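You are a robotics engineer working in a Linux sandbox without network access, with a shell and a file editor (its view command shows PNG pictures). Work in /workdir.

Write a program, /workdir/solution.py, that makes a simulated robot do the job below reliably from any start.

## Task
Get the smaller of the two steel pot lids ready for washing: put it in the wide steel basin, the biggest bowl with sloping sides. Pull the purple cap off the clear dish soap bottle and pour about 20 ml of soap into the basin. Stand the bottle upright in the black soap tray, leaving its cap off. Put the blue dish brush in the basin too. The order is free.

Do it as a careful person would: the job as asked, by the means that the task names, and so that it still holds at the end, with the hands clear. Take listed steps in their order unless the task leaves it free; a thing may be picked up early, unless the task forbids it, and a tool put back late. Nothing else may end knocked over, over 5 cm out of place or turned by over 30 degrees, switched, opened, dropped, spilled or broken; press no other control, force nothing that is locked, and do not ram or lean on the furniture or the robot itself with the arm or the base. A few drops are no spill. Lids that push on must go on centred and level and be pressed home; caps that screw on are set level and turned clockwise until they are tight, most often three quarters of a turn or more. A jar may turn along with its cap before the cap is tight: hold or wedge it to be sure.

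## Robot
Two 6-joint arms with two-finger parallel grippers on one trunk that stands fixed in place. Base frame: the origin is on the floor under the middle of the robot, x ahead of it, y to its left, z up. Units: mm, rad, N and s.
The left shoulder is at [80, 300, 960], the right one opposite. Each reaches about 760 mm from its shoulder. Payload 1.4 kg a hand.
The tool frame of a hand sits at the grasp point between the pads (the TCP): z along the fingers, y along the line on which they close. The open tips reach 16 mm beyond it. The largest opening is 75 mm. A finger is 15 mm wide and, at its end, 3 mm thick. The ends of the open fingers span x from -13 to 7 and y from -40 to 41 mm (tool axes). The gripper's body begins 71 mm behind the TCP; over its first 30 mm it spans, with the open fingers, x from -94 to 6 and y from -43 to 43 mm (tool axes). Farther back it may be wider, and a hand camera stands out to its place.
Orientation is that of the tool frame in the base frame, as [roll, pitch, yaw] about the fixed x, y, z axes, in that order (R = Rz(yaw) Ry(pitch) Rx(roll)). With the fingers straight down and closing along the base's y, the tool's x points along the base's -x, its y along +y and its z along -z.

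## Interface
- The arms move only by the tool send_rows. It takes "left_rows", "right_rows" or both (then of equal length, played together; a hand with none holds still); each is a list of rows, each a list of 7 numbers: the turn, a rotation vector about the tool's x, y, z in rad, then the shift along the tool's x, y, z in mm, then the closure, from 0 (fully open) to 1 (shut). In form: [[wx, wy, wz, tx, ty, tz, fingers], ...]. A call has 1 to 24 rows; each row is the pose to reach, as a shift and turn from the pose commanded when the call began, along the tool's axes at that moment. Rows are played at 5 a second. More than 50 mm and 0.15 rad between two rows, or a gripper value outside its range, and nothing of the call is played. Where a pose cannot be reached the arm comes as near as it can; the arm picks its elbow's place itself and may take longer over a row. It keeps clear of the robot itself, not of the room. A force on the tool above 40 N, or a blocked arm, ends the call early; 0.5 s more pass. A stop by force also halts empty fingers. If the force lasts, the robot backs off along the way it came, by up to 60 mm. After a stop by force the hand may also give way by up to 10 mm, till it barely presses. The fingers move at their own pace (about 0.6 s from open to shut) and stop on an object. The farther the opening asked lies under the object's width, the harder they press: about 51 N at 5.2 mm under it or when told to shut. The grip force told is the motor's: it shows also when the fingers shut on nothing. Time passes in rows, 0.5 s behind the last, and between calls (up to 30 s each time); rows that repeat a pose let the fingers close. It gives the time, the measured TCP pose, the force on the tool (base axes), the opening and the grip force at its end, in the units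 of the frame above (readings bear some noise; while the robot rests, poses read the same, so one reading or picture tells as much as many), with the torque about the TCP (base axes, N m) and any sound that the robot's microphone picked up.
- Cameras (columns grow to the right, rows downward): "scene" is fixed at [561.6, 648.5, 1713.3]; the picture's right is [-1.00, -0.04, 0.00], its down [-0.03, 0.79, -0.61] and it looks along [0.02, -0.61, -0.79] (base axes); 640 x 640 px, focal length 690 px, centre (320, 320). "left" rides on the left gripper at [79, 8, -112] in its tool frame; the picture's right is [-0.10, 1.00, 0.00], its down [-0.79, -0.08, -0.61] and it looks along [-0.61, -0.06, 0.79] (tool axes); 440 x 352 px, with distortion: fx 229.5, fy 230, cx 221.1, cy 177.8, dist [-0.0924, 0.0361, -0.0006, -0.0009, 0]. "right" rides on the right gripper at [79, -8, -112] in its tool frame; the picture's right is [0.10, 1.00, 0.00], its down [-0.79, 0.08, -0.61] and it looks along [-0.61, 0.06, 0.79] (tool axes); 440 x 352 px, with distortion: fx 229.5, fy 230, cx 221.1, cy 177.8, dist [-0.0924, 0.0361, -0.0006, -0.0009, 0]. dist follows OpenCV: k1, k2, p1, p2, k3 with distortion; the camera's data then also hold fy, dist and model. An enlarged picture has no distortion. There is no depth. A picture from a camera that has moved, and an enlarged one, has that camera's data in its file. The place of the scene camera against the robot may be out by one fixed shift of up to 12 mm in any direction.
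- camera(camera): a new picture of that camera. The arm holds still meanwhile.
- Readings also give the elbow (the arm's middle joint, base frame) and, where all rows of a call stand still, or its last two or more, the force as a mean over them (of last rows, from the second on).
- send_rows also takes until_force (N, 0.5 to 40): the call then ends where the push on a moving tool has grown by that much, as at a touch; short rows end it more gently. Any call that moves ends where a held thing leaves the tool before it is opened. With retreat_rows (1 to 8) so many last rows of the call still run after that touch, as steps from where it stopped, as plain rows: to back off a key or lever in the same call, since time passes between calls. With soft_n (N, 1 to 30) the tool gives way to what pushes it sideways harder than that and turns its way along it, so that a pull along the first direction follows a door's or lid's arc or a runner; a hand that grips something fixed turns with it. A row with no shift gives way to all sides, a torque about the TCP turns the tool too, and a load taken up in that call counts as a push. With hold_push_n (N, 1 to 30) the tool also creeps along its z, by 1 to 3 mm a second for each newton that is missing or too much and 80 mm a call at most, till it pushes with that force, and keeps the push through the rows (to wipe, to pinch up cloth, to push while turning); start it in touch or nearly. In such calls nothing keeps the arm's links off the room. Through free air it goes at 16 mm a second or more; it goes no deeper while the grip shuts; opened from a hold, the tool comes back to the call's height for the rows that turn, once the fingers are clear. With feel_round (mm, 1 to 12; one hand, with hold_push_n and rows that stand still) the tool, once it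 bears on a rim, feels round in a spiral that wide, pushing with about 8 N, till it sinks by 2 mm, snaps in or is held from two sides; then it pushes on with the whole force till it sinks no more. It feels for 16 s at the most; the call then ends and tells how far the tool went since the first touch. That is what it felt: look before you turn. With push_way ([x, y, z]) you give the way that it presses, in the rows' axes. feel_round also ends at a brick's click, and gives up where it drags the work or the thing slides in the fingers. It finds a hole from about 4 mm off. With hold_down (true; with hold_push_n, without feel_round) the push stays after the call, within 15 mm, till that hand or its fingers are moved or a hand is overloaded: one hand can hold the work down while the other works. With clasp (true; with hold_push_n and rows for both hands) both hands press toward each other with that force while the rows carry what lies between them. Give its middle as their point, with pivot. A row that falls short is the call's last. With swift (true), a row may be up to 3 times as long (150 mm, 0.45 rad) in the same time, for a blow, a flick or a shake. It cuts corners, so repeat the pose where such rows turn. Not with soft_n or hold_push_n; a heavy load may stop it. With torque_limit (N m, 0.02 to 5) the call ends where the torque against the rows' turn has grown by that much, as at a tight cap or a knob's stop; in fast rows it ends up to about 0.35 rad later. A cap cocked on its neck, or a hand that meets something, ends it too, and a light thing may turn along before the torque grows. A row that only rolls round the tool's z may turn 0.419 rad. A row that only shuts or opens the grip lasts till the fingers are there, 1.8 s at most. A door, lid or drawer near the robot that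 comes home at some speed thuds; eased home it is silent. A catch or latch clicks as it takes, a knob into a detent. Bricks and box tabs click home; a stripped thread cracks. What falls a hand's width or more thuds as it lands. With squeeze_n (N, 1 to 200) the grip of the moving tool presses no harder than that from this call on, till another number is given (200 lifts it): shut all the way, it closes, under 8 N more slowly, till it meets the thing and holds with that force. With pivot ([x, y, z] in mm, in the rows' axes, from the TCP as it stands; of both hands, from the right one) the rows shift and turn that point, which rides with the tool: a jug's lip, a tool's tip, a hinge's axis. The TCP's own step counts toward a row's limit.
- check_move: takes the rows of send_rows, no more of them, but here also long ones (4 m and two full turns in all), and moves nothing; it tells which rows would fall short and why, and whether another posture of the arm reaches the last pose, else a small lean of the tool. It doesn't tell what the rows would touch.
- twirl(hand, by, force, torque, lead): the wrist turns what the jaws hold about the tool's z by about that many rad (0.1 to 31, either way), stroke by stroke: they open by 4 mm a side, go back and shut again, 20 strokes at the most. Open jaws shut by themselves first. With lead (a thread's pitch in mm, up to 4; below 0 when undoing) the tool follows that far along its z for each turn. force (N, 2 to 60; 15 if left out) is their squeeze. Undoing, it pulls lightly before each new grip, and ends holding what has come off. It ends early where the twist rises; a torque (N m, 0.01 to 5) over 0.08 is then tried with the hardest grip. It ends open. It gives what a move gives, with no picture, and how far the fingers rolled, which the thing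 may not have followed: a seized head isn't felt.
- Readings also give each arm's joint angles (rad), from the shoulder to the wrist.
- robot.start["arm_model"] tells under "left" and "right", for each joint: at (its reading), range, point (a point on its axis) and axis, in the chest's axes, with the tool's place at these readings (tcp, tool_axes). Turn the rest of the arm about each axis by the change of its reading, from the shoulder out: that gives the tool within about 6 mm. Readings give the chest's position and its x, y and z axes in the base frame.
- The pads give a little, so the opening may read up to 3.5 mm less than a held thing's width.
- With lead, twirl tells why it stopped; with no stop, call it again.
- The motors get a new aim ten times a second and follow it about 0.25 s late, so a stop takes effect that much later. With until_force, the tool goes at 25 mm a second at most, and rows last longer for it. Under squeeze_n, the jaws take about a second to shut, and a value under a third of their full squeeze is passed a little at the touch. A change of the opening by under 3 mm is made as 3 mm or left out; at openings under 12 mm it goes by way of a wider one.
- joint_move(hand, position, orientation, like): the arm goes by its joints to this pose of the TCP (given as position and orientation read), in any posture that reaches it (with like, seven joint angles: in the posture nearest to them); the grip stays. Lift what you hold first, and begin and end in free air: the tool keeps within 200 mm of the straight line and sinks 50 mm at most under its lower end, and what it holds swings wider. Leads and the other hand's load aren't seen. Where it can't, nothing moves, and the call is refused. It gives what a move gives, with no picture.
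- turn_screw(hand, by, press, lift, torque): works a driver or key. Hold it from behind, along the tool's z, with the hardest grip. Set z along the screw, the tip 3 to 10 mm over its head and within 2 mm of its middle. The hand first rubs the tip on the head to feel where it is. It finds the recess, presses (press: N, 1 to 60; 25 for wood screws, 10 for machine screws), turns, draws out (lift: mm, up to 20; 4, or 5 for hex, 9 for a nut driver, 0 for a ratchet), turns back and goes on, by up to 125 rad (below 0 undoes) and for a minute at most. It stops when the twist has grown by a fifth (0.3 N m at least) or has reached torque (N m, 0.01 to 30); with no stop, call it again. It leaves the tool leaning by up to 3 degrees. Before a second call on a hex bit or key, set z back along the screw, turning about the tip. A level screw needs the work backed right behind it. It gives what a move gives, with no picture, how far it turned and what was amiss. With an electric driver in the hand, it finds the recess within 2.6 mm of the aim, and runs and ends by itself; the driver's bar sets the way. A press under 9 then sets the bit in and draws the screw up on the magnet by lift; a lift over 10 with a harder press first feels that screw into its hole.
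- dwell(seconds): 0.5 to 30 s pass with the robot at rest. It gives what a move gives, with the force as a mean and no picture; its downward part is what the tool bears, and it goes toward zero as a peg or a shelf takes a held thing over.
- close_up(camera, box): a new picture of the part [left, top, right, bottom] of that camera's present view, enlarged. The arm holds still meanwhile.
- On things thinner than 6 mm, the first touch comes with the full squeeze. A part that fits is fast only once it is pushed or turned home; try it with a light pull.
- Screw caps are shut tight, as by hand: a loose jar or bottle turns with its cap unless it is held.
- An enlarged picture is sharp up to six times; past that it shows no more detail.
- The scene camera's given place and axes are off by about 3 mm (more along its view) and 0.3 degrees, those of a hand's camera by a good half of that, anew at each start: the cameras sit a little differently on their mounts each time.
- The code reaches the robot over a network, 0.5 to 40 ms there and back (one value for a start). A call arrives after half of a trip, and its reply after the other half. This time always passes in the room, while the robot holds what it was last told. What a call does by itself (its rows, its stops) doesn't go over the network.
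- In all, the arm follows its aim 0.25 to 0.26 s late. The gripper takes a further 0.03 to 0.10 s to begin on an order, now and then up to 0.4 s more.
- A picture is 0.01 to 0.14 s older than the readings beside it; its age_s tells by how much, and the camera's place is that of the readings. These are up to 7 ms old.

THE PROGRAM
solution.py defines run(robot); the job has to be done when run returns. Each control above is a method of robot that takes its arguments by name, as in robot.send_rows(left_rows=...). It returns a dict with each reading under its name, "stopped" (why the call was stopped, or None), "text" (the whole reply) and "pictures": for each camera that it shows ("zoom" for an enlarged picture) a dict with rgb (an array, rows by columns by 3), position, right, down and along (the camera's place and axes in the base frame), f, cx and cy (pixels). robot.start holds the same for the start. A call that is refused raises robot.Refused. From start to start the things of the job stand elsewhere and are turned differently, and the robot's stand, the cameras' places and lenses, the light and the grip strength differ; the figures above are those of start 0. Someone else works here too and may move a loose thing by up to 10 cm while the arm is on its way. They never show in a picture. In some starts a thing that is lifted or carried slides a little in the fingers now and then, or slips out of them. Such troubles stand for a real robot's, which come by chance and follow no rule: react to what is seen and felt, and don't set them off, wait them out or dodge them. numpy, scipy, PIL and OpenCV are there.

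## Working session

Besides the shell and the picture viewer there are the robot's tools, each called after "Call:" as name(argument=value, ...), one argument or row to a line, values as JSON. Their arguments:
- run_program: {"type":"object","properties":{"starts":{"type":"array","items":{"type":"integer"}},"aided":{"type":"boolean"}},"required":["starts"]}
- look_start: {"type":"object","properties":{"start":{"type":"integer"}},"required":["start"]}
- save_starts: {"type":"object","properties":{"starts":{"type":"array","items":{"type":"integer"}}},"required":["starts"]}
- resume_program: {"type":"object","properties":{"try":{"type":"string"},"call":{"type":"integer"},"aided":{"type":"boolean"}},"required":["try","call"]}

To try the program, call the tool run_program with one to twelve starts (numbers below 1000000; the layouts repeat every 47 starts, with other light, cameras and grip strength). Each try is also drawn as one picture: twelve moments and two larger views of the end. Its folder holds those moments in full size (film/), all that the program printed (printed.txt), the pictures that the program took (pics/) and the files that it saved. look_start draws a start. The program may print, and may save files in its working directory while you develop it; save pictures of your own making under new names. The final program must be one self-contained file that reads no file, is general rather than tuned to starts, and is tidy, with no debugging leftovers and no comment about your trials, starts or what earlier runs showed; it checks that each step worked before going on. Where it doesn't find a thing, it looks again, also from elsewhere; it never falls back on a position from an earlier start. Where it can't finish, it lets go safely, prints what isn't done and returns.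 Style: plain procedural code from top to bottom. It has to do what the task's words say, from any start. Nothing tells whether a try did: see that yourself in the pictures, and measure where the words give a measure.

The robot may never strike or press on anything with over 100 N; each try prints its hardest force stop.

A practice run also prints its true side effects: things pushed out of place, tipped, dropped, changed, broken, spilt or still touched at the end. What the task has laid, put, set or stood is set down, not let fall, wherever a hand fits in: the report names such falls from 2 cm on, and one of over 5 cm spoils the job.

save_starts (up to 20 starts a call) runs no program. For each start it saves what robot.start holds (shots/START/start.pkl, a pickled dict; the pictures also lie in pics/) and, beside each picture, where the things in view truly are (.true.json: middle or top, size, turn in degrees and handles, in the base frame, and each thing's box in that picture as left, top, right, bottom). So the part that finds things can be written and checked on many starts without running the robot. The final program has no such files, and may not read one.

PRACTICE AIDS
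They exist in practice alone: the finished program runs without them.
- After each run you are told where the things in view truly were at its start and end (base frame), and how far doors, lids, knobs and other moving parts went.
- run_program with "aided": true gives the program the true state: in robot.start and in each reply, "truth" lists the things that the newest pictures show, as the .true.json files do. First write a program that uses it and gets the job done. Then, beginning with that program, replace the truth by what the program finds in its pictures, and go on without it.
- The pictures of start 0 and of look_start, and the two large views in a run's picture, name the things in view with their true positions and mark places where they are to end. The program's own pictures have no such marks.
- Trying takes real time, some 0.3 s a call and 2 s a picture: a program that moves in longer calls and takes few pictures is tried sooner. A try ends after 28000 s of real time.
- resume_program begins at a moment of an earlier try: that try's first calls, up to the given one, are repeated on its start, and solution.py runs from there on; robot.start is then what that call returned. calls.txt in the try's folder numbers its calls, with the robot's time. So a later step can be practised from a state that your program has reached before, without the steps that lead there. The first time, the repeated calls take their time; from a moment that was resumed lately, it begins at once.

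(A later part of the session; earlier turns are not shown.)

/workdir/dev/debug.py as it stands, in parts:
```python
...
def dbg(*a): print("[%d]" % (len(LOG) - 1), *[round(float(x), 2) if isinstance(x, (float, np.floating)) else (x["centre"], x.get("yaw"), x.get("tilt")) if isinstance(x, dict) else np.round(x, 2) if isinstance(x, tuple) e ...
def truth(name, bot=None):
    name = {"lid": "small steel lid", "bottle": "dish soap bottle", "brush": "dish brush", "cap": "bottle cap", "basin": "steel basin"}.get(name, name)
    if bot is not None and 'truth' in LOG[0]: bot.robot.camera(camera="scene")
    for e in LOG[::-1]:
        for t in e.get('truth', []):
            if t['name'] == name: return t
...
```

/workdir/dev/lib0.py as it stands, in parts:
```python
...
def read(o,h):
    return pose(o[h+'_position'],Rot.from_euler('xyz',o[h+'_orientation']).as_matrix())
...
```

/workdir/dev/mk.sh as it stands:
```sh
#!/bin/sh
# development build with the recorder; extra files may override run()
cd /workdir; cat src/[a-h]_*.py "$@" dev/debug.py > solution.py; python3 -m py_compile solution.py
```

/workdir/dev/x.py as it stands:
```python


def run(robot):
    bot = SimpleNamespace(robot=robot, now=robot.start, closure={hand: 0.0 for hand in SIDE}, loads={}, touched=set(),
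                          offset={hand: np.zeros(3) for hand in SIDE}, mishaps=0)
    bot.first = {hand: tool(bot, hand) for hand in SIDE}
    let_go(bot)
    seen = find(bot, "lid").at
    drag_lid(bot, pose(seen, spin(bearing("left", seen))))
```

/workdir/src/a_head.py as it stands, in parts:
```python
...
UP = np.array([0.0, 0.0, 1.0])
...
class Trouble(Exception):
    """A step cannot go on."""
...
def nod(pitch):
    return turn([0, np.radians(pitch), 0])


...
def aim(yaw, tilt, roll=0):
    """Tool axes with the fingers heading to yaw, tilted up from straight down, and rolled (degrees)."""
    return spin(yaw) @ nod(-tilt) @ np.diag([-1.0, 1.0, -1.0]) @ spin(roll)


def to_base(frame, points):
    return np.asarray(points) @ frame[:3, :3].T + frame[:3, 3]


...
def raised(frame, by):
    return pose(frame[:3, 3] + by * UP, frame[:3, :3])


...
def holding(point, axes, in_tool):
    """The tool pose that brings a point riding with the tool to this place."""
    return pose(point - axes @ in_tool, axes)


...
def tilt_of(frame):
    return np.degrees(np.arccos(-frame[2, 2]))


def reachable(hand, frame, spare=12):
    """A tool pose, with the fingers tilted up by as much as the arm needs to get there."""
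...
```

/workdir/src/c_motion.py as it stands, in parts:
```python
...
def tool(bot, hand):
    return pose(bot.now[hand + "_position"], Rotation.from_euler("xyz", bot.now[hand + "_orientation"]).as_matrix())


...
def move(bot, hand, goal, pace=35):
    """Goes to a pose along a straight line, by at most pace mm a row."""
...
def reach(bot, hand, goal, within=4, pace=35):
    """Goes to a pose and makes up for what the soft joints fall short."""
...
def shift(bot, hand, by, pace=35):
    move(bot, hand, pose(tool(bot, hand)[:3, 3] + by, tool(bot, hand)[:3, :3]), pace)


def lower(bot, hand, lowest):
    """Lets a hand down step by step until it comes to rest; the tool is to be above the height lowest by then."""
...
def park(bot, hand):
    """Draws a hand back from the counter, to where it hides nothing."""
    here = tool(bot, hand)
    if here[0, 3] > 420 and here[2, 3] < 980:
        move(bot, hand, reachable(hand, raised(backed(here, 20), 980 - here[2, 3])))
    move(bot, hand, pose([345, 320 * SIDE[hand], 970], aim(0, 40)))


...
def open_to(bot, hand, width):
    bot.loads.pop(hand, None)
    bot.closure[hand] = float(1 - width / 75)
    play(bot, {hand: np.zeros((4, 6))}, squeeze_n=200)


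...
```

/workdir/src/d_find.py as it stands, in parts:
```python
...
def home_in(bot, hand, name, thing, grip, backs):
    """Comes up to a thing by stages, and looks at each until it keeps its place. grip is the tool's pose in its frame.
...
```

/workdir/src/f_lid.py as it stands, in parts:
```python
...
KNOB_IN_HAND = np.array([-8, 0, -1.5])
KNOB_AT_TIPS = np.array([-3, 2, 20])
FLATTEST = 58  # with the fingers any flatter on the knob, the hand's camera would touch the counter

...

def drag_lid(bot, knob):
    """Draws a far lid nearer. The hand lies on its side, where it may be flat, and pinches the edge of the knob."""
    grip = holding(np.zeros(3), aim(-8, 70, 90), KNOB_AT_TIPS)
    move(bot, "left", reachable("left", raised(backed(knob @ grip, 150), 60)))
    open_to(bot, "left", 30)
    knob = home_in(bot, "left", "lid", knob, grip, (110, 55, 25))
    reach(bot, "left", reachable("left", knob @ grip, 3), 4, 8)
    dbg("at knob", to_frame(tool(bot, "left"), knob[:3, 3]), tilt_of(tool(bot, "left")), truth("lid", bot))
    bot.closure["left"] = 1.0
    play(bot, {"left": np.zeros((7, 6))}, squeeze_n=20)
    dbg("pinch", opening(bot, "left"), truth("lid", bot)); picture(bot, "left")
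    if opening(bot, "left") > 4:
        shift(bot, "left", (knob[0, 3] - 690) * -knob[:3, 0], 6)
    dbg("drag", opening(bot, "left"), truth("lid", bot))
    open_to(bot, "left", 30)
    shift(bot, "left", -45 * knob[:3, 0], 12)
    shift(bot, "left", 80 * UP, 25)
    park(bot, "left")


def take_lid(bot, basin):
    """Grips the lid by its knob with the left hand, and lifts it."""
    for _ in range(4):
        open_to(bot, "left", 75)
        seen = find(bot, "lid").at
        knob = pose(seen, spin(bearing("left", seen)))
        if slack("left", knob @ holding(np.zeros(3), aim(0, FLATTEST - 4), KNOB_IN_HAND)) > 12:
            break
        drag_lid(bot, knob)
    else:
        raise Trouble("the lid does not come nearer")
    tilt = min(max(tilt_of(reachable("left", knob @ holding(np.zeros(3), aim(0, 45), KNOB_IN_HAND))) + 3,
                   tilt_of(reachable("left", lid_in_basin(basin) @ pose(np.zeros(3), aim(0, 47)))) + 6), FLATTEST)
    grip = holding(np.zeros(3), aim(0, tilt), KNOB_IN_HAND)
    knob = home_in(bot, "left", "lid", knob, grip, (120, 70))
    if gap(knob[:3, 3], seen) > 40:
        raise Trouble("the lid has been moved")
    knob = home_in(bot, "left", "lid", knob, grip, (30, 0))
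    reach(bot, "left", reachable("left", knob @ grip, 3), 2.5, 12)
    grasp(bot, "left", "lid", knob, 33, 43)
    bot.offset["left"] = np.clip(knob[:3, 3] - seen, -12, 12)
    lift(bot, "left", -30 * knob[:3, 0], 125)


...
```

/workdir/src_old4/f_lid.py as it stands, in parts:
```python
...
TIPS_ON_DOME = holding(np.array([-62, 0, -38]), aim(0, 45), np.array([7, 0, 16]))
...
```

Call:
run_program(
  starts=[59,13,25],
  aided=true,
)

```text
start 59: the program ran to its end; ended at 32 s after 23 calls; force stops 0; side effects: none; picture: runs/041_start59/film.png
truly, at the start (base frame, mm): small steel lid middle [793.0, 391.0, 887.0], turned 6.0 degrees; steel basin middle [690.0, 160.0, 905.0], turned -180.0 degrees; dish soap bottle middle [657.0, -16.0, 942.0], turned 175.0 degrees; black soap tray top [670.0, -220.0, 863.0], turned 180.0 degrees; dish brush middle [670.0, -80.0, 880.0], turned -180.0 degrees; soap tray middle [675.0, -219.0, 877.0], turned 180.0 degrees; scouring pad middle [696.0, -229.0, 870.0]; bottle cap middle [657.0, -16.0, 1015.0], turned 175.0 degrees
truly, at the end (base frame, mm): small steel lid middle [766.0, 388.0, 887.0], turned 12.0 degrees; steel basin middle [690.0, 160.0, 905.0], turned -180.0 degrees; dish soap bottle middle [657.0, -16.0, 942.0], turned 175.0 degrees; black soap tray top [670.0, -220.0, 863.0], turned 180.0 degrees; dish brush middle [670.0, -80.0, 880.0], turned -180.0 degrees; lentil bowl middle [900.0, 625.0, 880.0], turned 180.0 degrees; soap tray middle [675.0, -219.0, 877.0], turned 180.0 degrees; scouring pad middle [696.0, -229.0, 870.0]; teaspoon middle [895.0, 25.0, 867.0], turned 174.0 degrees; bottle cap middle [657.0, -16.0, 1015.0], turned 175.0 degrees; teaspoon middle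 [900.0, -20.0, 867.0], turned -170.0 degrees
  [23] STOP stopped in row 9 (left hand): the held thing left the tool; the commanded pose is now the measured one
FAILED ['drag_lid', 'shift', 'move', 'play'] Trouble('stopped in row 9 (left hand): the held thing left the tool; the commanded pose is now the measured one') raise Trouble(bot.now["stopped"])

start 13: the program ran to its end; ended at 34 s after 26 calls; force stops 0; side effects: none; picture: runs/041_start13/film.png
truly, at the start (base frame, mm): small steel lid middle [810.0, 334.0, 887.0], turned -105.0 degrees; steel basin middle [740.0, 60.0, 905.0], turned -180.0 degrees; dish soap bottle middle [700.0, -120.0, 942.0], turned 180.0 degrees; black soap tray top [720.0, -320.0, 863.0], turned 180.0 degrees; dish brush middle [720.0, -180.0, 880.0], turned -180.0 degrees; soap tray middle [725.0, -319.0, 877.0], turned 180.0 degrees; scouring pad middle [746.0, -329.0, 870.0]; bottle cap middle [700.0, -120.0, 1015.0], turned 180.0 degrees
truly, at the end (base frame, mm): small steel lid middle [818.0, 243.0, 887.0], turned -108.0 degrees; steel basin middle [765.0, 37.0, 905.0], turned 160.0 degrees; dish soap bottle middle [700.0, -120.0, 942.0], turned 180.0 degrees; black soap tray top [720.0, -320.0, 863.0], turned 180.0 degrees; dish brush middle [720.0, -180.0, 880.0], turned -180.0 degrees; lentil bowl middle [950.0, 525.0, 880.0], turned 180.0 degrees; teaspoon middle [945.0, -75.0, 867.0], turned 174.0 degrees; bottle cap middle [700.0, -120.0, 1015.0], turned 180.0 degrees; soap tray middle [725.0, -319.0, 877.0], turned 180.0 degrees; teaspoon middle [950.0, -120.0, 867.0], turned -170.0 degrees; scouring pad middle [746.0, -329.0, 870.0]; kitchen scale middle [750.0, 680.0,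 869.0], turned -90.0 degrees
  [26] STOP stopped in row 3 (left hand): the arm was blocked (hand on something outside); the commanded pose is now the measured one
FAILED ['drag_lid', 'reach', 'move', 'play'] Trouble('stopped in row 3 (left hand): the arm was blocked (hand on something outside); the commanded pose is now the measured one') raise Trouble(bot.now["stopped"])

start 25: the program ran to its end; ended at 32 s after 25 calls; force stops 0; side effects: none; picture: runs/041_start25/film.png
truly, at the start (base frame, mm): small steel lid middle [785.0, 341.0, 887.0], turned 4.0 degrees; steel basin middle [690.0, 110.0, 905.0], turned -180.0 degrees; dish soap bottle middle [628.0, -64.0, 942.0], turned -167.0 degrees; black soap tray top [670.0, -270.0, 863.0], turned 180.0 degrees; dish brush middle [670.0, -130.0, 880.0], turned -180.0 degrees; soap tray middle [675.0, -269.0, 877.0], turned 180.0 degrees; scouring pad middle [696.0, -279.0, 870.0]; bottle cap middle [628.0, -64.0, 1015.0], turned -167.0 degrees; kitchen scale tare button middle [614.0, 675.0, 879.0], slid to -0.0 (shut 0.0, open 2.0)
truly, at the end (base frame, mm): small steel lid middle [781.0, 342.0, 887.0], turned 8.0 degrees; steel basin middle [690.0, 110.0, 905.0], turned -180.0 degrees; dish soap bottle middle [628.0, -64.0, 942.0], turned -167.0 degrees; black soap tray top [670.0, -270.0, 863.0], turned 180.0 degrees; dish brush middle [670.0, -130.0, 880.0], turned -180.0 degrees; lentil bowl middle [900.0, 575.0, 880.0], turned 180.0 degrees; soap tray middle [675.0, -269.0, 877.0], turned 180.0 degrees; kitchen scale tare button middle [614.0, 675.0, 879.0], slid to -0.0 (shut 0.0, open 2.0); scouring pad middle [696.0, -279.0, 870.0]; bottle cap middle [628.0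, -64.0, 1015.0], turned -167.0 degrees; teaspoon middle [895.0, -25.0, 867.0], turned 174.0 degrees; kitchen scale middle [700.0, 730.0, 869.0], turned -90.0 degrees; kettle switch middle [943.0, 693.0, 898.0], turned to 0.0 degrees (shut 0.0, open 14.0); teaspoon middle [900.0, -70.0, 867.0], turned -170.0 degrees
truly, parts that move: kitchen scale tare button slides from 0 (shut) to 2 (open) mm: -0 at the start, -0 to -0 on the way, -0 at the end; kettle switch turns from 0 (shut) to 14 (open) degrees: 0 at the start, 0 to 0 on the way, 0 at the end
  [25] STOP stopped in row 6 (left hand): the held thing left the tool; the commanded pose is now the measured one
FAILED ['drag_lid', 'shift', 'move', 'play'] Trouble('stopped in row 6 (left hand): the held thing left the tool; the commanded pose is now the measured one') raise Trouble(bot.now["stopped"])
```

```bash
cd /workdir; for d in runs/041*; do echo $d; cat $d/dbg.txt | tail -n 16 | cut -c1-100; done
```

```text
runs/041_start13
[9] find lid [809.7 330.4 908. ] 0 0.83
[13] sight lid [816.6 321.4 884.6] [  6.9  -8.9 -23.4] [0. 0. 0.] 0.57
[15] sight lid [823.7 238.2 883.7] [  7.1 -83.2  -1. ] [ 3. -0. -0.] 0.55
[17] sight lid [816.4 245.2 885.9] [-7.4  7.   2.2] [0. 0. 0.] 0.6
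[19] sight lid [813.6 248.5 889.6] [-2.8  3.3  3.8] [ 3. -0. -0.] 0.6
[23] short left 9.59
[24] sight lid [813.2 246.1 890.8] [-0.4 -2.4  1.2] [0. 0. 0.] 0.57
runs/041_start25
[9] find lid [787.2 340.2 908. ] 0 0.81
[13] sight lid [790.6 333.4 899. ] [ 3.4 -6.8 -9. ] [ 6. -0. -0.] 0.63
[16] sight lid [786.4 335.3 903. ] [-4.1  1.9  4. ] [ 3. -0. -0.] 0.6
[19] sight lid [785.6 334.8 903.3] [-0.8 -0.5  0.3] [0. 0. 0.] 0.58
[21] at knob [-3.4 -1.1 19.4] 69.58 ([785.0, 341.0, 887.0], 4.0, 0)
[23] pinch 14.5 ([786.0, 341.0, 887.0], 4.0, 0)
runs/041_start59
[9] find lid [795.8 397.  908. ] 0 0.73
[13] sight lid [786.8 394.8 928.5] [-9.  -2.2 20.5] [0. 0. 0.] 0.73
[15] sight lid [786.1 393.1 926.8] [-0.7 -1.7 -1.7] [ 3. -0. -0.] 0.66
[17] sight lid [784.7 393.9 925.8] [-1.4  0.8 -1. ] [0. 0. 0.] 0.61
[19] at knob [-3.1  2.6 20.7] 69.62 ([793.0, 391.0, 887.0], 6.0, 0)
[21] pinch 15.7 ([794.0, 391.0, 887.0], 6.0, 0)
```

```bash
cd /workdir; cp src/f_lid.py dev/f_lid_pinch.py.txt; python3 - <<'EOF'
s=open('src/f_lid.py').read()
a=s.index('def drag_lid(');b=s.index('def take_lid(')
s=s[:a]+'''def drag_lid(bot, knob):
    """Draws a far lid nearer with the fingertips in the groove round its dome."""
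    knob = home_in(bot, "left", "lid", knob, raised(TIPS_ON_DOME, 30), (100, 45, 5))
    touch = reachable("left", knob @ TIPS_ON_DOME, 3)
    dbg("drag tilt", tilt_of(touch))
    if tilt_of(touch) > FLATTEST + 6:
        raise Trouble("the lid is beyond the left arm's reach")
    open_to(bot, "left", 0)
    reach(bot, "left", reachable("left", raised(touch, 18), 2), 6, 12)
    lower(bot, "left", touch[2, 3] - 35)
    dbg("touch", tilt_of(tool(bot, "left")), tool(bot, "left")[:3, 3] - touch[:3, 3], truth("lid", bot))
    shift(bot, "left", -18 * UP, 4)
    dbg("press", tilt_of(tool(bot, "left")), tool(bot, "left")[:3, 3] - touch[:3, 3], truth("lid", bot))
    wrist = to_base(tool(bot, "left"), WRIST)  # bowing the wrist keeps the fingertips down and the camera up
    move(bot, "left", holding(wrist, tool(bot, "left")[:3, :3] @ nod(8), WRIST), 5)
    dbg("bow", tilt_of(tool(bot, "left")), tool(bot, "left")[:3, 3] - touch[:3, 3], truth("lid", bot))
    shift(bot, "left", (700 - knob[0, 3]) * knob[:3, 0], 5)
    dbg("drag", tilt_of(tool(bot, "left")), tool(bot, "left")[:3, 3] - touch[:3, 3], truth("lid", bot))
    shift(bot, "left", 100 * UP + 20 * knob[:3, 0], 15)
    park(bot, "left")


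'''+s[b:]
s=s.replace('KNOB_AT_TIPS = np.array([-3, 2, 20])\n','TIPS_ON_DOME = holding(np.array([-60, 0, -38]), aim(0, 45), np.array([4, 0, 14]))\nWRIST = np.array([-44, 0, -240])\n')
open('src/f_lid.py','w').write(s)
EOF
dev/mk.sh dev/x.py
```

```text
(no output)
```

Call:
run_program(
  starts=[59,13,50,37,60],
  aided=true,
)

```text
start 59: the program ran to its end; ended at 52 s after 44 calls; force stops 0; side effects: none; picture: runs/042_start59/film.png
truly, at the start (base frame, mm): small steel lid middle [793.0, 391.0, 887.0], turned 6.0 degrees; steel basin middle [690.0, 160.0, 905.0], turned -180.0 degrees; dish soap bottle middle [657.0, -16.0, 942.0], turned 175.0 degrees; black soap tray top [670.0, -220.0, 863.0], turned 180.0 degrees; dish brush middle [670.0, -80.0, 880.0], turned -180.0 degrees; soap tray middle [675.0, -219.0, 877.0], turned 180.0 degrees; scouring pad middle [696.0, -229.0, 870.0]; bottle cap middle [657.0, -16.0, 1015.0], turned 175.0 degrees
truly, at the end (base frame, mm): small steel lid middle [700.0, 385.0, 887.0], turned 13.0 degrees; steel basin middle [690.0, 160.0, 905.0], turned -180.0 degrees; dish soap bottle middle [657.0, -16.0, 942.0], turned 175.0 degrees; black soap tray top [670.0, -220.0, 863.0], turned 180.0 degrees; dish brush middle [670.0, -80.0, 880.0], turned -180.0 degrees; soap tray middle [675.0, -219.0, 877.0], turned 180.0 degrees; scouring pad middle [696.0, -229.0, 870.0]; bottle cap middle [657.0, -16.0, 1015.0], turned 175.0 degrees
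truly, parts that move: right low cupboard door turns from 0 (shut) to 108 (open) degrees: 0 at the start, 0 to 0 on the way, 0 at the end

start 13: the program ran to its end; ended at 56 s after 46 calls; force stops 0; side effects: none; picture: runs/042_start13/film.png
truly, at the start (base frame, mm): small steel lid middle [810.0, 334.0, 887.0], turned -105.0 degrees; steel basin middle [740.0, 60.0, 905.0], turned -180.0 degrees; dish soap bottle middle [700.0, -120.0, 942.0], turned 180.0 degrees; black soap tray top [720.0, -320.0, 863.0], turned 180.0 degrees; dish brush middle [720.0, -180.0, 880.0], turned -180.0 degrees; soap tray middle [725.0, -319.0, 877.0], turned 180.0 degrees; scouring pad middle [746.0, -329.0, 870.0]; bottle cap middle [700.0, -120.0, 1015.0], turned 180.0 degrees
truly, at the end (base frame, mm): small steel lid middle [701.0, 337.0, 887.0], turned -104.0 degrees; steel basin middle [740.0, 60.0, 905.0], turned -180.0 degrees; dish soap bottle middle [700.0, -120.0, 942.0], turned 180.0 degrees; black soap tray top [720.0, -320.0, 863.0], turned 180.0 degrees; dish brush middle [720.0, -180.0, 880.0], turned -180.0 degrees; soap tray middle [725.0, -319.0, 877.0], turned 180.0 degrees; bottle cap middle [700.0, -120.0, 1015.0], turned 180.0 degrees; scouring pad middle [746.0, -329.0, 870.0]
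truly, parts that move: right low cupboard door turns from 0 (shut) to 108 (open) degrees: 0 at the start, 0 to 0 on the way, 0 at the end

start 50: the program ran to its end; ended at 48 s after 40 calls; force stops 0; side effects: none; picture: runs/042_start50/film.png
truly, at the start (base frame, mm): small steel lid middle [772.0, 392.0, 887.0], turned -166.0 degrees; steel basin middle [740.0, 110.0, 905.0], turned -180.0 degrees; dish soap bottle middle [700.0, -70.0, 942.0], turned 180.0 degrees; black soap tray top [720.0, -270.0, 863.0], turned 180.0 degrees; dish brush middle [720.0, -130.0, 880.0], turned -180.0 degrees; soap tray middle [725.0, -269.0, 877.0], turned 180.0 degrees; scouring pad middle [746.0, -279.0, 870.0]; bottle cap middle [700.0, -70.0, 1015.0], turned 180.0 degrees
truly, at the end (base frame, mm): small steel lid middle [698.0, 387.0, 887.0], turned -162.0 degrees; steel basin middle [740.0, 110.0, 905.0], turned -180.0 degrees; dish soap bottle middle [700.0, -70.0, 942.0], turned 180.0 degrees; black soap tray top [720.0, -270.0, 863.0], turned 180.0 degrees; dish brush middle [720.0, -130.0, 880.0], turned -180.0 degrees; soap tray middle [725.0, -269.0, 877.0], turned 180.0 degrees; scouring pad middle [746.0, -279.0, 870.0]; bottle cap middle [700.0, -70.0, 1015.0], turned 180.0 degrees
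truly, parts that move: kitchen scale tare button slides from 0 (shut) to 2 (open) mm: -0 at the start, -0 to -0 on the way, -0 at the end; kettle switch turns from 0 (shut) to 14 (open) degrees: 0 at the start, 0 to 0 on the way, 0 at the end; right low cupboard door turns from 0 (shut) to 108 (open) degrees: 0 at the start, 0 to 0 on the way, 0 at the end

start 37: the program ran to its end; ended at 45 s after 36 calls; force stops 0; side effects: none; picture: runs/042_start37/film.png
truly, at the start (base frame, mm): small steel lid middle [785.0, 397.0, 887.0], turned -107.0 degrees; steel basin middle [740.0, 110.0, 905.0], turned -180.0 degrees; dish soap bottle middle [700.0, -70.0, 942.0], turned 180.0 degrees; black soap tray top [720.0, -270.0, 863.0], turned 180.0 degrees; dish brush middle [720.0, -130.0, 880.0], turned -180.0 degrees; soap tray middle [725.0, -269.0, 877.0], turned 180.0 degrees; scouring pad middle [746.0, -279.0, 870.0]; bottle cap middle [700.0, -70.0, 1015.0], turned 180.0 degrees
truly, at the end (base frame, mm): small steel lid middle [695.0, 386.0, 887.0], turned -101.0 degrees; steel basin middle [740.0, 110.0, 905.0], turned -180.0 degrees; dish soap bottle middle [700.0, -70.0, 942.0], turned 180.0 degrees; black soap tray top [720.0, -270.0, 863.0], turned 180.0 degrees; dish brush middle [720.0, -130.0, 880.0], turned -180.0 degrees; soap tray middle [725.0, -269.0, 877.0], turned 180.0 degrees; scouring pad middle [746.0, -279.0, 870.0]; bottle cap middle [700.0, -70.0, 1015.0], turned 180.0 degrees
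truly, parts that move: kitchen scale tare button slides from 0 (shut) to 2 (open) mm: -0 at the start, -0 to -0 on the way, -0 at the end; kettle switch turns from 0 (shut) to 14 (open) degrees: 0 at the start, 0 to 0 on the way, 0 at the end; right low cupboard door turns from 0 (shut) to 108 (open) degrees: 0 at the start, 0 to 0 on the way, 0 at the end

start 60: the program ran to its end; ended at 55 s after 45 calls; force stops 0; side effects: none; picture: runs/042_start60/film.png
truly, at the start (base frame, mm): small steel lid middle [810.0, 334.0, 887.0], turned -105.0 degrees; steel basin middle [740.0, 60.0, 905.0], turned -180.0 degrees; dish soap bottle middle [700.0, -120.0, 942.0], turned 180.0 degrees; dish brush middle [720.0, -180.0, 880.0], turned -180.0 degrees; soap tray middle [725.0, -319.0, 877.0], turned 180.0 degrees; scouring pad middle [746.0, -329.0, 870.0]; bottle cap middle [700.0, -120.0, 1015.0], turned 180.0 degrees
truly, at the end (base frame, mm): small steel lid middle [697.0, 334.0, 887.0], turned -105.0 degrees; steel basin middle [740.0, 60.0, 905.0], turned -180.0 degrees; dish soap bottle middle [700.0, -120.0, 942.0], turned 180.0 degrees; black soap tray top [720.0, -320.0, 863.0], turned 180.0 degrees; dish brush middle [720.0, -180.0, 880.0], turned -180.0 degrees; soap tray middle [725.0, -319.0, 877.0], turned 180.0 degrees; bottle cap middle [700.0, -120.0, 1015.0], turned 180.0 degrees; scouring pad middle [746.0, -329.0, 870.0]
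truly, parts that move: right low cupboard door turns from 0 (shut) to 108 (open) degrees: 0 at the start, 0 to 0 on the way, 0 at the end
```

```bash
cd /workdir; for d in runs/042*; do echo $d; cat $d/dbg.txt | tail -n 16 | cut -c1-100; done
```

```text
runs/042_start13
[9] find lid [809.7 330.4 908. ] 0 0.83
[11] sight lid [796.1 330.  877.2] [-13.5  -0.4 -30.8] [0. 0. 0.] 0.54
[14] sight lid [805.2 331.3 889.6] [ 9.   1.4 12.3] [0. 0. 0.] 0.6
[16] sight lid [805.8 330.5 852.2] [  0.6  -0.8 -37.3] [0. 0. 0.] 0.53
[19] sight lid [818.7 332.4 892.4] [12.9  1.9 40.2] [0. 0. 0.] 0.64
[23] sight lid [816.2 334.  891.6] [-2.5  1.7 -0.8] [0. 0. 0.] 0.62
[26] sight lid [822.3 336.5 892.5] [6.1 2.5 0.8] [0. 0. 0.] 0.65
[29] sight lid [825.  336.2 893.3] [ 2.7 -0.3  0.8] [0. 0. 0.] 0.7
[29] drag tilt 56.0
[35] lower 44.41 [0.  7.4 0.4 0.7]
[36] touch 57.47 [3.2 1.2 9.4] ([814.0, 334.0, 887.0], -105.0, 0)
[38] press 58.5 [4.2 0.8 9.1] ([816.0, 334.0, 887.0], -105.0, 0)
[40] bow 57.87 [1.6 1.  7.6] ([816.0, 334.0, 887.0], -105.0, 0)
[43] drag 56.21 [-128.3   -4.7    0.1] ([703.0, 337.0, 887.0], -104.0, 0)
runs/042_start37
[9] find lid [773.5 391.2 908. ] 0 0.75
[11] sight lid [802.4 408.8 899.7] [28.9 17.6 -8.3] [0. 0. 0.] 0.63
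[13] sight lid [800.9 404.4 900.9] [-1.5 -4.4  1.2] [0. 0. 0.] 0.65
[15] sight lid [783.1 399.2 906.7] [-17.7  -5.1   5.8] [0. 0. 0.] 0.67
[18] sight lid [781.5 397.9 908.1] [-1.6 -1.3  1.4] [0. 0. 0.] 0.66
[21] sight lid [784.  398.2 907.2] [ 2.5  0.3 -0.9] [-3. -0. -0.] 0.65
[21] drag tilt 47.08
[26] lower 37.54 [ 0.  14.8  0.8  0.6]
[27] touch 49.47 [ 5.1 -2.5  2.5] ([790.0, 398.0, 887.0], -107.0, 0)
[29] press 52.06 [12.2 -1.6  1.8] ([796.0, 399.0, 887.0], -106.0, 0)
[31] bow 49.02 [ 1.1 -2.8 -3. ] ([793.0, 398.0, 887.0], -107.0, 0)
[33] drag 47.07 [-83.2 -14.   -2.7] ([708.0, 388.0, 887.0], -100.0, 0)
runs/042_start50
[9] find lid [771.6 392.8 908. ] 0 0.7
[11] sight lid [788.4 396.3 909.1] [16.8  3.5  1.1] [0. 0. 0.] 0.68
[15] short left 6.32
[16] sight lid [787.3 392.6 909.8] [-1.1 -3.7  0.7] [0. 0. 0.] 0.68
[19] sight lid [775.1 390.3 912.8] [-12.2  -2.3   2.9] [0. 0. 0.] 0.65
[24] sight lid [774.1 392.4 912.7] [-1.   2.2 -0.1] [0. 0. 0.] 0.67
[24] drag tilt 45.0
[30] lower 38.28 [ 0.  10.6  0.   0.5]
[31] touch 46.81 [3.7 0.1 3.3] ([777.0, 393.0, 887.0], -165.0, 0)
[33] press 49.79 [11.8  0.7  3.3] ([786.0, 394.0, 887.0], -165.0, 0)
[35] bow 46.52 [-1.  -0.8 -2.3] ([780.0, 394.0, 887.0], -165.0, 0)
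[37] drag 45.32 [-73.5 -10.2  -1.7] ([707.0, 388.0, 887.0], -162.0, 0)
runs/042_start59
[9] find lid [795.8 397.  908. ] 0 0.73
[11] sight lid [793.8 398.1 928.1] [-2.   1.1 20.1] [0. 0. 0.] 0.65
[13] sight lid [796.7 399.  946.9] [ 2.9  0.9 18.8] [0. 0. 0.] 0.69
[17] sight lid [808.3 398.2 922. ] [ 11.5  -0.8 -24.9] [0. 0. 0.] 0.62
[20] sight lid [790.8 393.4 925.3] [-17.5  -4.8   3.3] [0. 0. 0.] 0.66
[23] sight lid [792.7 394.6 926.9] [1.9 1.2 1.6] [0. 0. 0.] 0.66
[27] sight lid [790.9 397.5 923.6] [-1.7  2.9 -3.3] [-3.  0. -0.] 0.62
[27] drag tilt 50.08
[34] lower 33.88 [ 0.  14.6 -0.6  0.4]
[35] touch 51.73 [ 3.2  0.8 -1.1] ([797.0, 391.0, 887.0], 6.0, 0)
[37] press 54.42 [ 9.3  1.8 -1.8] ([804.0, 392.0, 887.0], 6.0, 0)
[39] bow 50.61 [-4.5  0.2 -5.6] ([794.0, 391.0, 887.0], 6.0, 0)
[41] drag 49.07 [-93.1 -12.2  -6.8] ([706.0, 386.0, 887.0], 14.0, 0)
runs/042_start60
[9] find lid [800.9 340.  908. ] 0 0.83
[11] sight lid [802.3 330.4 882.6] [  1.4  -9.6 -25.4] [0. 0. 0.] 0.55
[13] sight lid [806.4 331.6 888.5] [4.2 1.2 5.8] [0. 0. 0.] 0.63
[16] sight lid [803.6 332.8 860.1] [ -2.8   1.2 -28.4] [0. 0. 0.] 0.55
[19] sight lid [816.1 335.4 892. ] [12.5  2.6 31.9] [0. 0. 0.] 0.65
[22] sight lid [815.9 336.1 891.1] [-0.2  0.7 -0.9] [0. 0. 0.] 0.62
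[25] sight lid [820.8 336.2 892.3] [4.9 0.1 1.2] [0. 0. 0.] 0.64
[25] drag tilt 54.0
[34] lower 44.11 [ 0.   2.7  0.  -0.2  0.2  1.1]
[35] touch 58.1 [ 6.9 -1.1  9.1] ([817.0, 334.0, 887.0], -105.0, 0)
[37] press 58.21 [ 6.4 -0.4  8.9] ([817.0, 334.0, 887.0], -105.0, 0)
[39] bow 57.81 [ 4.1 -1.1  7.8] ([817.0, 334.0, 887.0], -105.0, 0)
[42] drag 55.92 [-121.4   -6.2    1.2] ([706.0, 334.0, 887.0], -104.0, 0)
```

```bash
cd /workdir && dev/mk.sh && wc -l src/*.py solution.py && cat src/a_head.py src/b_vision.py
```

```text
  124 src/a_head.py
  245 src/b_vision.py
  165 src/c_motion.py
   92 src/d_find.py
  208 src/e_bottle.py
   93 src/f_lid.py
   54 src/g_brush.py
   44 src/h_run.py
 1062 solution.py
 2087 total
"""Soap into the steel basin, the open bottle into the tray, the small lid and the brush into the basin."""
from types import SimpleNamespace

import cv2
import numpy as np
from scipy.spatial.transform import Rotation

# Sizes in mm. Heights are in the base frame.
COUNTER = 860
RIM_HEIGHT, RIM_RADIUS, FLOOR_HEIGHT = COUNTER + 91, 128, COUNTER + 5
KNOB_HEIGHT, LID_RADIUS = COUNTER + 48, 83
CAP_HEIGHT = COUNTER + 155
HEAD_HEIGHT = COUNTER + 25
TRAY_HEIGHT, PAD_HEIGHT = COUNTER + 34, COUNTER + 16
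WORK_AREA = np.array([[470.0, -520.0], [900.0, 640.0]])
UP = np.array([0.0, 0.0, 1.0])
SIDE = {"left": 1, "right": -1}


class Trouble(Exception):
    """A step cannot go on."""


# ---------------------------------------------------------------- geometry

def turn(vector):
    return Rotation.from_rotvec(vector).as_matrix()


def turn_vector(matrix):
    return Rotation.from_matrix(matrix).as_rotvec()


def spin(yaw):
    return turn(np.radians(yaw) * UP)


def nod(pitch):
    return turn([0, np.radians(pitch), 0])


def heading(vector):
    return np.degrees(np.arctan2(vector[1], vector[0]))


def wrap(angle, period=360):
    return (angle + period / 2) % period - period / 2


def unit(vector):
    return vector / np.linalg.norm(vector)


def gap(a, b):
    """Distance in plan view."""
    return np.linalg.norm((np.asarray(a) - b)[..., :2], axis=-1)


def pose(point, axes):
    result = np.eye(4)
    result[:3, :3], result[:3, 3] = axes, point
    return result


def aim(yaw, tilt, roll=0):
    """Tool axes with the fingers heading to yaw, tilted up from straight down, and rolled (degrees)."""
    return spin(yaw) @ nod(-tilt) @ np.diag([-1.0, 1.0, -1.0]) @ spin(roll)


def to_base(frame, points):
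    return np.asarray(points) @ frame[:3, :3].T + frame[:3, 3]


def to_frame(frame, points):
    return (np.asarray(points) - frame[:3, 3]) @ frame[:3, :3]


def raised(frame, by):
    return pose(frame[:3, 3] + by * UP, frame[:3, :3])


def backed(frame, by):
    return pose(frame[:3, 3] - by * frame[:3, 2], frame[:3, :3])


def holding(point, axes, in_tool):
    """The tool pose that brings a point riding with the tool to this place."""
    return pose(point - axes @ in_tool, axes)


def bearing(hand, point):
    return heading(point - np.array([60, 300 * SIDE[hand], 0]))


def slack(hand, frame):
    """How far a tool pose lies inside the arm's reach (mm) and the wrist's ranges (degrees)."""
    wrist = to_base(frame, [-44, 0, -166.5]) - [60, 300 * SIDE[hand], 960]
    into_plane = spin(-heading(wrist))
    wrist, axes = into_plane @ wrist, into_plane @ frame[:3, :3]
    fingers = axes[:, 2]
    tilt = np.arctan2(fingers[0], -fingers[2])
    out, up = wrist[0] - 20 - 74 * np.sin(tilt), wrist[2] + 74 * np.cos(tilt)
    stretch = np.hypot(out, up)
    forearm = np.arctan2(up, out) - np.arccos(min(1, (stretch ** 2 + 252.3 ** 2 - 264 ** 2) / (2 * stretch * 252.3)))
    unrolled = np.array([-np.cos(tilt), 0, -np.sin(tilt)])
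    roll = np.arctan2(np.cross(unrolled, axes[:, 0]) @ fingers, unrolled @ axes[:, 0])
    angles = np.degrees([1.329 + forearm - tilt, np.arcsin(fingers[1]), roll])
    return min(516 - stretch, *(np.array([88, 88, 118]) - np.abs(angles)))


def tilt_of(frame):
    return np.degrees(np.arccos(-frame[2, 2]))


def reachable(hand, frame, spare=12):
    """A tool pose, with the fingers tilted up by as much as the arm needs to get there."""
    across = unit(np.cross(frame[:3, 2] + [0.05, 0, 0], UP))
    for more in range(max(91 - int(tilt_of(frame)), 1)):
        tilted = pose(frame[:3, 3], turn(np.radians(more) * across) @ frame[:3, :3])
        if slack(hand, tilted) > spare:
            break
    if slack(hand, tilted) < -5:
        raise Trouble(f"a place is beyond the {hand} arm's reach")
    return tilted
# ---------------------------------------------------------------- shapes: lists of convex parts

def ring(rx, ry, z, power=2.0):
    a = np.linspace(0, 2 * np.pi, 32, endpoint=False)
    x, y = (np.sign(w) * np.abs(w) ** (2 / power) for w in (np.cos(a), np.sin(a)))
    return np.c_[rx * x, ry * y, np.full(32, z)]


def loft(rings):
    return [np.vstack(pair) for pair in zip(rings, rings[1:])]


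def lathe(profile):
    return loft([ring(r, r, z) for r, z in profile])


def turned(shape, axes):
    return [part @ axes.T for part in shape]


# The knob's outline takes in its mirror image in the lid.
KNOB = lathe([(9.3, -35), (14.4, -32), (11.8, -25.8), (16.5, -23.2), (16.8, -20), (10.3, -13.4), (10.3, -7.2),
              (13.4, -4.6), (20.6, -2), (20.6, 3), (16.8, 5.7), (8.2, 6.7)])
CAP = lathe([(13.5, -12), (13.5, 11), (12.5, 12)])
COLLAR = lathe([(12.8, -17), (12.8, -15)])
# The brush lies along +x from the middle of its head: x, half width, half thickness, z.
BRUSH_SPINE = np.array([[2, 11.5, 4, 1], [25, 9.5, 5.5, 5], [50, 8.5, 6, 7], [75, 9.5, 6.5, 5.5], [100, 11, 7, 2],
                        [135, 12.5, 8, -5], [165, 13, 8, -11], [205, 12.5, 7, -16], [218, 10, 5.5, -17], [225, 3, 2, -17]])
HANDLE = loft([ring(w, t, 0)[:, [2, 0, 1]] + [x, 0, z] for x, w, t, z in BRUSH_SPINE])
BRUSH = lathe([(20, -4), (21.5, -1.5), (21.5, 0), (18, 4), (10.5, 6)]) + HANDLE
GRIP_ON_NECK, GRIP_ON_HANDLE = np.array([48, 0, 7]), np.array([160, 0, -10])
TRAY_RIM = np.array([[-157, -65], [-147, -8], [-135, 32], [-110, 66], [-60, 91], [0, 100], [60, 87], [100, 64], [141, 26],
                     [159, -63], [142, -75], [70, -95], [0, -101], [-70, -96], [-140, -79]], float)
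TRAY = [np.c_[TRAY_RIM, np.zeros(len(TRAY_RIM))]]
PAD = loft([ring(37.5, 45, z, 20) for z in (-10, 0)])


# ---------------------------------------------------------------- pictures

def project(pic, points):
    d = np.asarray(points, float) - pic["position"]
    depth = np.maximum(d @ pic["along"], 1e-3)
    x, y = np.clip(d @ pic["right"] / depth, -3, 3), np.clip(d @ pic["down"] / depth, -3, 3)
    if "dist" in pic:
        k1, k2, p1, p2, k3 = pic["dist"]
        r = x * x + y * y
        s = 1 + r * (k1 + r * (k2 + r * k3))
        x, y = x * s + 2 * p1 * x * y + p2 * (r + 2 * x * x), y * s + p1 * (r + 2 * y * y) + 2 * p2 * x * y
    return np.stack([pic["cx"] + pic["f"] * x, pic["cy"] + pic.get("fy", pic["f"]) * y], -1)


def at_height(pic, point, z):
    """Where the line of sight through a point meets a level plane."""
    ray = point - pic["position"]
    return pic["position"] + ray * (z - pic["position"][2]) / ray[..., 2:]


def blur(image, sigma):
    return cv2.GaussianBlur(image, (0, 0), sigma)


def sample(pic, points, step):
    """The log colours that a picture shows at a grid of points, step mm apart; NaN outside of it."""
    pixels = project(pic, points).astype(np.float32)
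    per_step = step * pic["f"] / np.linalg.norm(points.mean((0, 1)) - pic["position"])
    image = blur(pic["rgb"].astype(np.float32), max(0.5, 0.45 * per_step))
    return np.log(8 + cv2.remap(image, pixels[..., 0], pixels[..., 1], cv2.INTER_LINEAR, borderValue=(np.nan,) * 3))


def level_grid(corners, z, step):
    x, y = np.meshgrid(*(np.arange(lo, hi, step) for lo, hi in np.transpose(corners)))
    return np.dstack([x, y, np.full(x.shape, z)])


def ramp(value, low, high):
    return np.clip((value - low) / (high - low), 0, 1)


def purple(colour):
    r, g, b = np.moveaxis(colour, -1, 0)
    return ramp(np.minimum((r + b) / 2, np.minimum(r, b) + 0.08) - g, 0.02, 0.3)


def blue(colour, least=0.12):
    r, g, b = np.moveaxis(colour, -1, 0)
    return ramp(np.minimum(b - g, 0.6 * (b - r) - np.maximum(r - g, 0)), least, 0.12 + 1.6 * least)


def bluish(colour):
    """Blue, taking in the pale sheen that it has from close by."""
    return blue(colour, 0.01)


def dark(colour):
    """Darker than most of the view."""
    shade = colour.mean(-1)
    return 1 - ramp(shade - np.nanmedian(shade), -0.9, -0.3)


def black(colour):
    """Dark and without the warm tone of the counter."""
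    return 1 - ramp(colour.mean(-1) + 3 * (colour[..., 0] - colour[..., 2]), 3.5, 4.6)


def light(colour):
    return ramp(colour.mean(-1), 2.6, 4.2)


def match(pic, shape, tint, guess, span, step, depths=(1.0,), band=6):
    """Lays a shape's outline over the tinted patch that fits it best within span of the guess.

    depths are the distances to try, as multiples of the guess's. Returns the shape's place and the fit, -1 to 1.
    """
    eye = pic["position"]
    distance, along = np.linalg.norm(guess - eye), unit(guess - eye)
    right = unit(np.cross(along, UP + 1e-3))
    down = np.cross(along, right)

    def flat(points):
        return (points - eye) @ np.c_[right, down] * (distance / step / np.maximum((points - eye) @ along, 20))[:, None]

    nearest = flat(np.vstack(shape) + eye + min(depths) * (guess - eye)).clip(-300, 300)
    low, high = np.floor(nearest.min(0) - 2 * band).astype(int), np.ceil(nearest.max(0) + 2 * band).astype(int)
    play = int(span / step) + 2
    u, v = np.meshgrid(*(np.arange(a - play, b + play) * step for a, b in zip(low, high)))
    image = tint(sample(pic, guess + u[..., None] * right + v[..., None] * down, step))
    seen = np.isfinite(image).astype(np.float32)
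    image = np.nan_to_num(image).astype(np.float32)
    image = seen * (blur(image, 1) / (blur(seen, 1) + 1e-6) - blur(image, band) / (blur(seen, band) + 1e-6))
    fits, spots = [], []
    for depth in depths:
        mask = np.zeros(4 * (high - low)[::-1], np.uint8)
        for part in shape:
            corners = 4 * (flat(part + eye + depth * (guess - eye)) - low) + 1.5
            cv2.fillConvexPoly(mask, cv2.convexHull(np.round(16 * corners).astype(np.int32)), 255, cv2.LINE_8, 4)
        mask = cv2.resize(mask.astype(np.float32) / 255, None, fx=0.25, fy=0.25, interpolation=cv2.INTER_AREA)
        model = blur(mask, 1) - blur(mask, band)
        weight = blur(np.abs(model), band / 2)
        weight /= weight.max()
        common = cv2.matchTemplate(image, model * weight, cv2.TM_CCORR)
        power = cv2.matchTemplate(image ** 2 + 5e-4, weight, cv2.TM_CCORR)
        fit = common / np.sqrt(power * (model ** 2 * weight).sum())
        row, col = np.add(np.unravel_index(fit[1:-1, 1:-1].argmax(), np.subtract(fit.shape, 2)), 1)
        fits.append(fit[row, col])
        spots.append([col + summit(fit[row, col - 1:col + 2]), row + summit(fit[row - 1:row + 2, col])])
    best = int(np.argmax(fits))
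    index = best + (summit(fits[best - 1:best + 2]) if 0 < best < len(fits) - 1 else 0)
    depth, col, row = (np.interp(index, range(len(fits)), series) for series in (depths, *np.transpose(spots)))
    return eye + depth * (guess - eye + step * ((col - play) * right + (row - play) * down)), float(fits[best])


def summit(three):
    """Offset of a parabola's top from the middle one of three values."""
    a, b, c = three
    return float(np.clip((c - a) / (2 * max(2 * b - a - c, 1e-9)), -0.5, 0.5))


def peaks(score, grid, count, apart):
    score, found = np.nan_to_num(score, nan=-9), []
    for _ in range(count):
        index = np.unravel_index(score.argmax(), score.shape)
        found.append((grid[index], float(score[index])))
        score[gap(grid, grid[index]) < apart] = -9
    return found


def roundness(pic, grid, radii):
    """For each point of a level grid, how well the edges at these radii run round it."""
    step = grid[0, 1, 0] - grid[0, 0, 0]
    edge = int(max(radii) / step) + 4
    wide = level_grid([grid[0, 0, :2] - edge * step, grid[-1, -1, :2] + (edge + 0.5) * step], grid[0, 0, 2], step)
    dy, dx = np.nan_to_num(np.gradient(blur(sample(pic, wide, step).mean(-1), 0.7)))
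    ways = [blur(w, 1.0) for w in (dx * dx - dy * dy, 2 * dx * dy, dx * dx + dy * dy)]
    u, v = np.meshgrid(*[np.arange(-edge, edge + 1) * step] * 2)
    band = sum(np.exp(-0.5 * ((np.hypot(u, v) - r) / step) ** 2) for r in radii)
    angle = 2 * np.arctan2(v, u)
    return sum(cv2.matchTemplate((way / (ways[2] + 1e-3)).astype(np.float32),
                                 (band * wave / band.sum()).astype(np.float32), cv2.TM_CCORR)
               for way, wave in zip(ways, (np.cos(angle), np.sin(angle))))


def blobs(pic, tint, z, size):
    """A level grid over the work area, and how much a tinted patch of this size stands out at each point."""
    grid = level_grid(WORK_AREA, z, 3)
    image = tint(sample(pic, grid, 3))
    image = np.nan_to_num(image, nan=np.nanmedian(image) if np.isfinite(image).any() else 0)
    return grid, blur(image, size / 12) - blur(image, size / 4)


def best_match(pic, shape, tint, guesses, yaws, span, step):
    """The best of several guesses and turns of a shape at a known height: place, yaw and fit."""
    tries = []
    for guess in guesses:
        for yaw in yaws:
            place, fit = match(pic, turned(shape, spin(yaw)), tint, guess, span, step)
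            tries.append(SimpleNamespace(at=at_height(pic, place, guess[2]), yaw=yaw, fit=fit))
    return max(tries, key=lambda found: found.fit)


def best_turn(pic, shape, tint, guesses, yaws, span, step):
    rough = best_match(pic, shape, tint, guesses, yaws, span, 2 * step)
    return best_match(pic, shape, tint, [rough.at], rough.yaw + (yaws[1] - yaws[0]) * np.linspace(-0.6, 0.6, 7), 15, step)


# ---------------------------------------------------------------- finding things from afar

def spot_basin(pic):
    grid = level_grid(WORK_AREA, RIM_HEIGHT, 2)
    at, fit = peaks(roundness(pic, grid, [RIM_RADIUS - 2, RIM_RADIUS]), grid, 1, 0)[0]
    return SimpleNamespace(at=at, yaw=0, fit=fit)


def spot_lid(pic):
    """A dark knob in the middle of rings of the small lid's size."""
    low = level_grid(WORK_AREA, COUNTER + 6, 2)
    rings = roundness(pic, low, [68, 75, 82])
    grid, score = blobs(pic, dark, KNOB_HEIGHT - 5, 50)
    tries = []
    for at, _ in peaks(rings, low, 3, 40) + peaks(score, grid, 12, 40):
        found = best_match(pic, KNOB, dark, [np.r_[at[:2], KNOB_HEIGHT]], [0], 16, 1.5)
        found.fit = np.sqrt(max(rings[gap(low, found.at) < 9].max(initial=0), 0) * max(found.fit, 0))
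        tries.append(found)
    return max(tries, key=lambda found: found.fit)


def spot_cap(pic, z=CAP_HEIGHT):
    grid, score = blobs(pic, purple, z, 30)
    return best_match(pic, CAP + COLLAR, purple, [at for at, _ in peaks(score, grid, 5, 30)], [0], 20, 1.2)


def spot_brush(pic):
    grid, score = blobs(pic, blue, HEAD_HEIGHT, 40)
    return best_turn(pic, BRUSH, blue, [peaks(score, grid, 1, 0)[0][0]], np.arange(-180, 180, 10), 230, 2)


def spot_tray(pic):
    """The tray, and as its place the middle of the floor that the scouring pad leaves bare."""
    grid, score = blobs(pic, black, PAD_HEIGHT, 200)
    pad = best_turn(pic, PAD, light, [at for at, _ in peaks(score, grid, 4, 120)], np.arange(-90, 90, 15), 120, 1.5)
    tray = best_turn(pic, TRAY, black, [np.r_[pad.at[:2], TRAY_HEIGHT]], np.arange(-180, 180, 10), 80, 1.1)
    floor, taken = (cv2.convexHull(part[:, :2].astype(np.float32))
                    for part in (tray.at + 0.71 * TRAY[0] @ spin(tray.yaw).T, pad.at + PAD[0] @ spin(pad.yaw).T))
    spots = level_grid([tray.at[:2] - 100, tray.at[:2] + 100], COUNTER + 3, 2).reshape(-1, 3)
    room = [min(cv2.pointPolygonTest(floor, at, True), -cv2.pointPolygonTest(taken, at, True)) for at in spots[:, :2].tolist()]
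    return SimpleNamespace(at=spots[np.argmax(room)], yaw=tray.yaw, fit=min(tray.fit, pad.fit))
```

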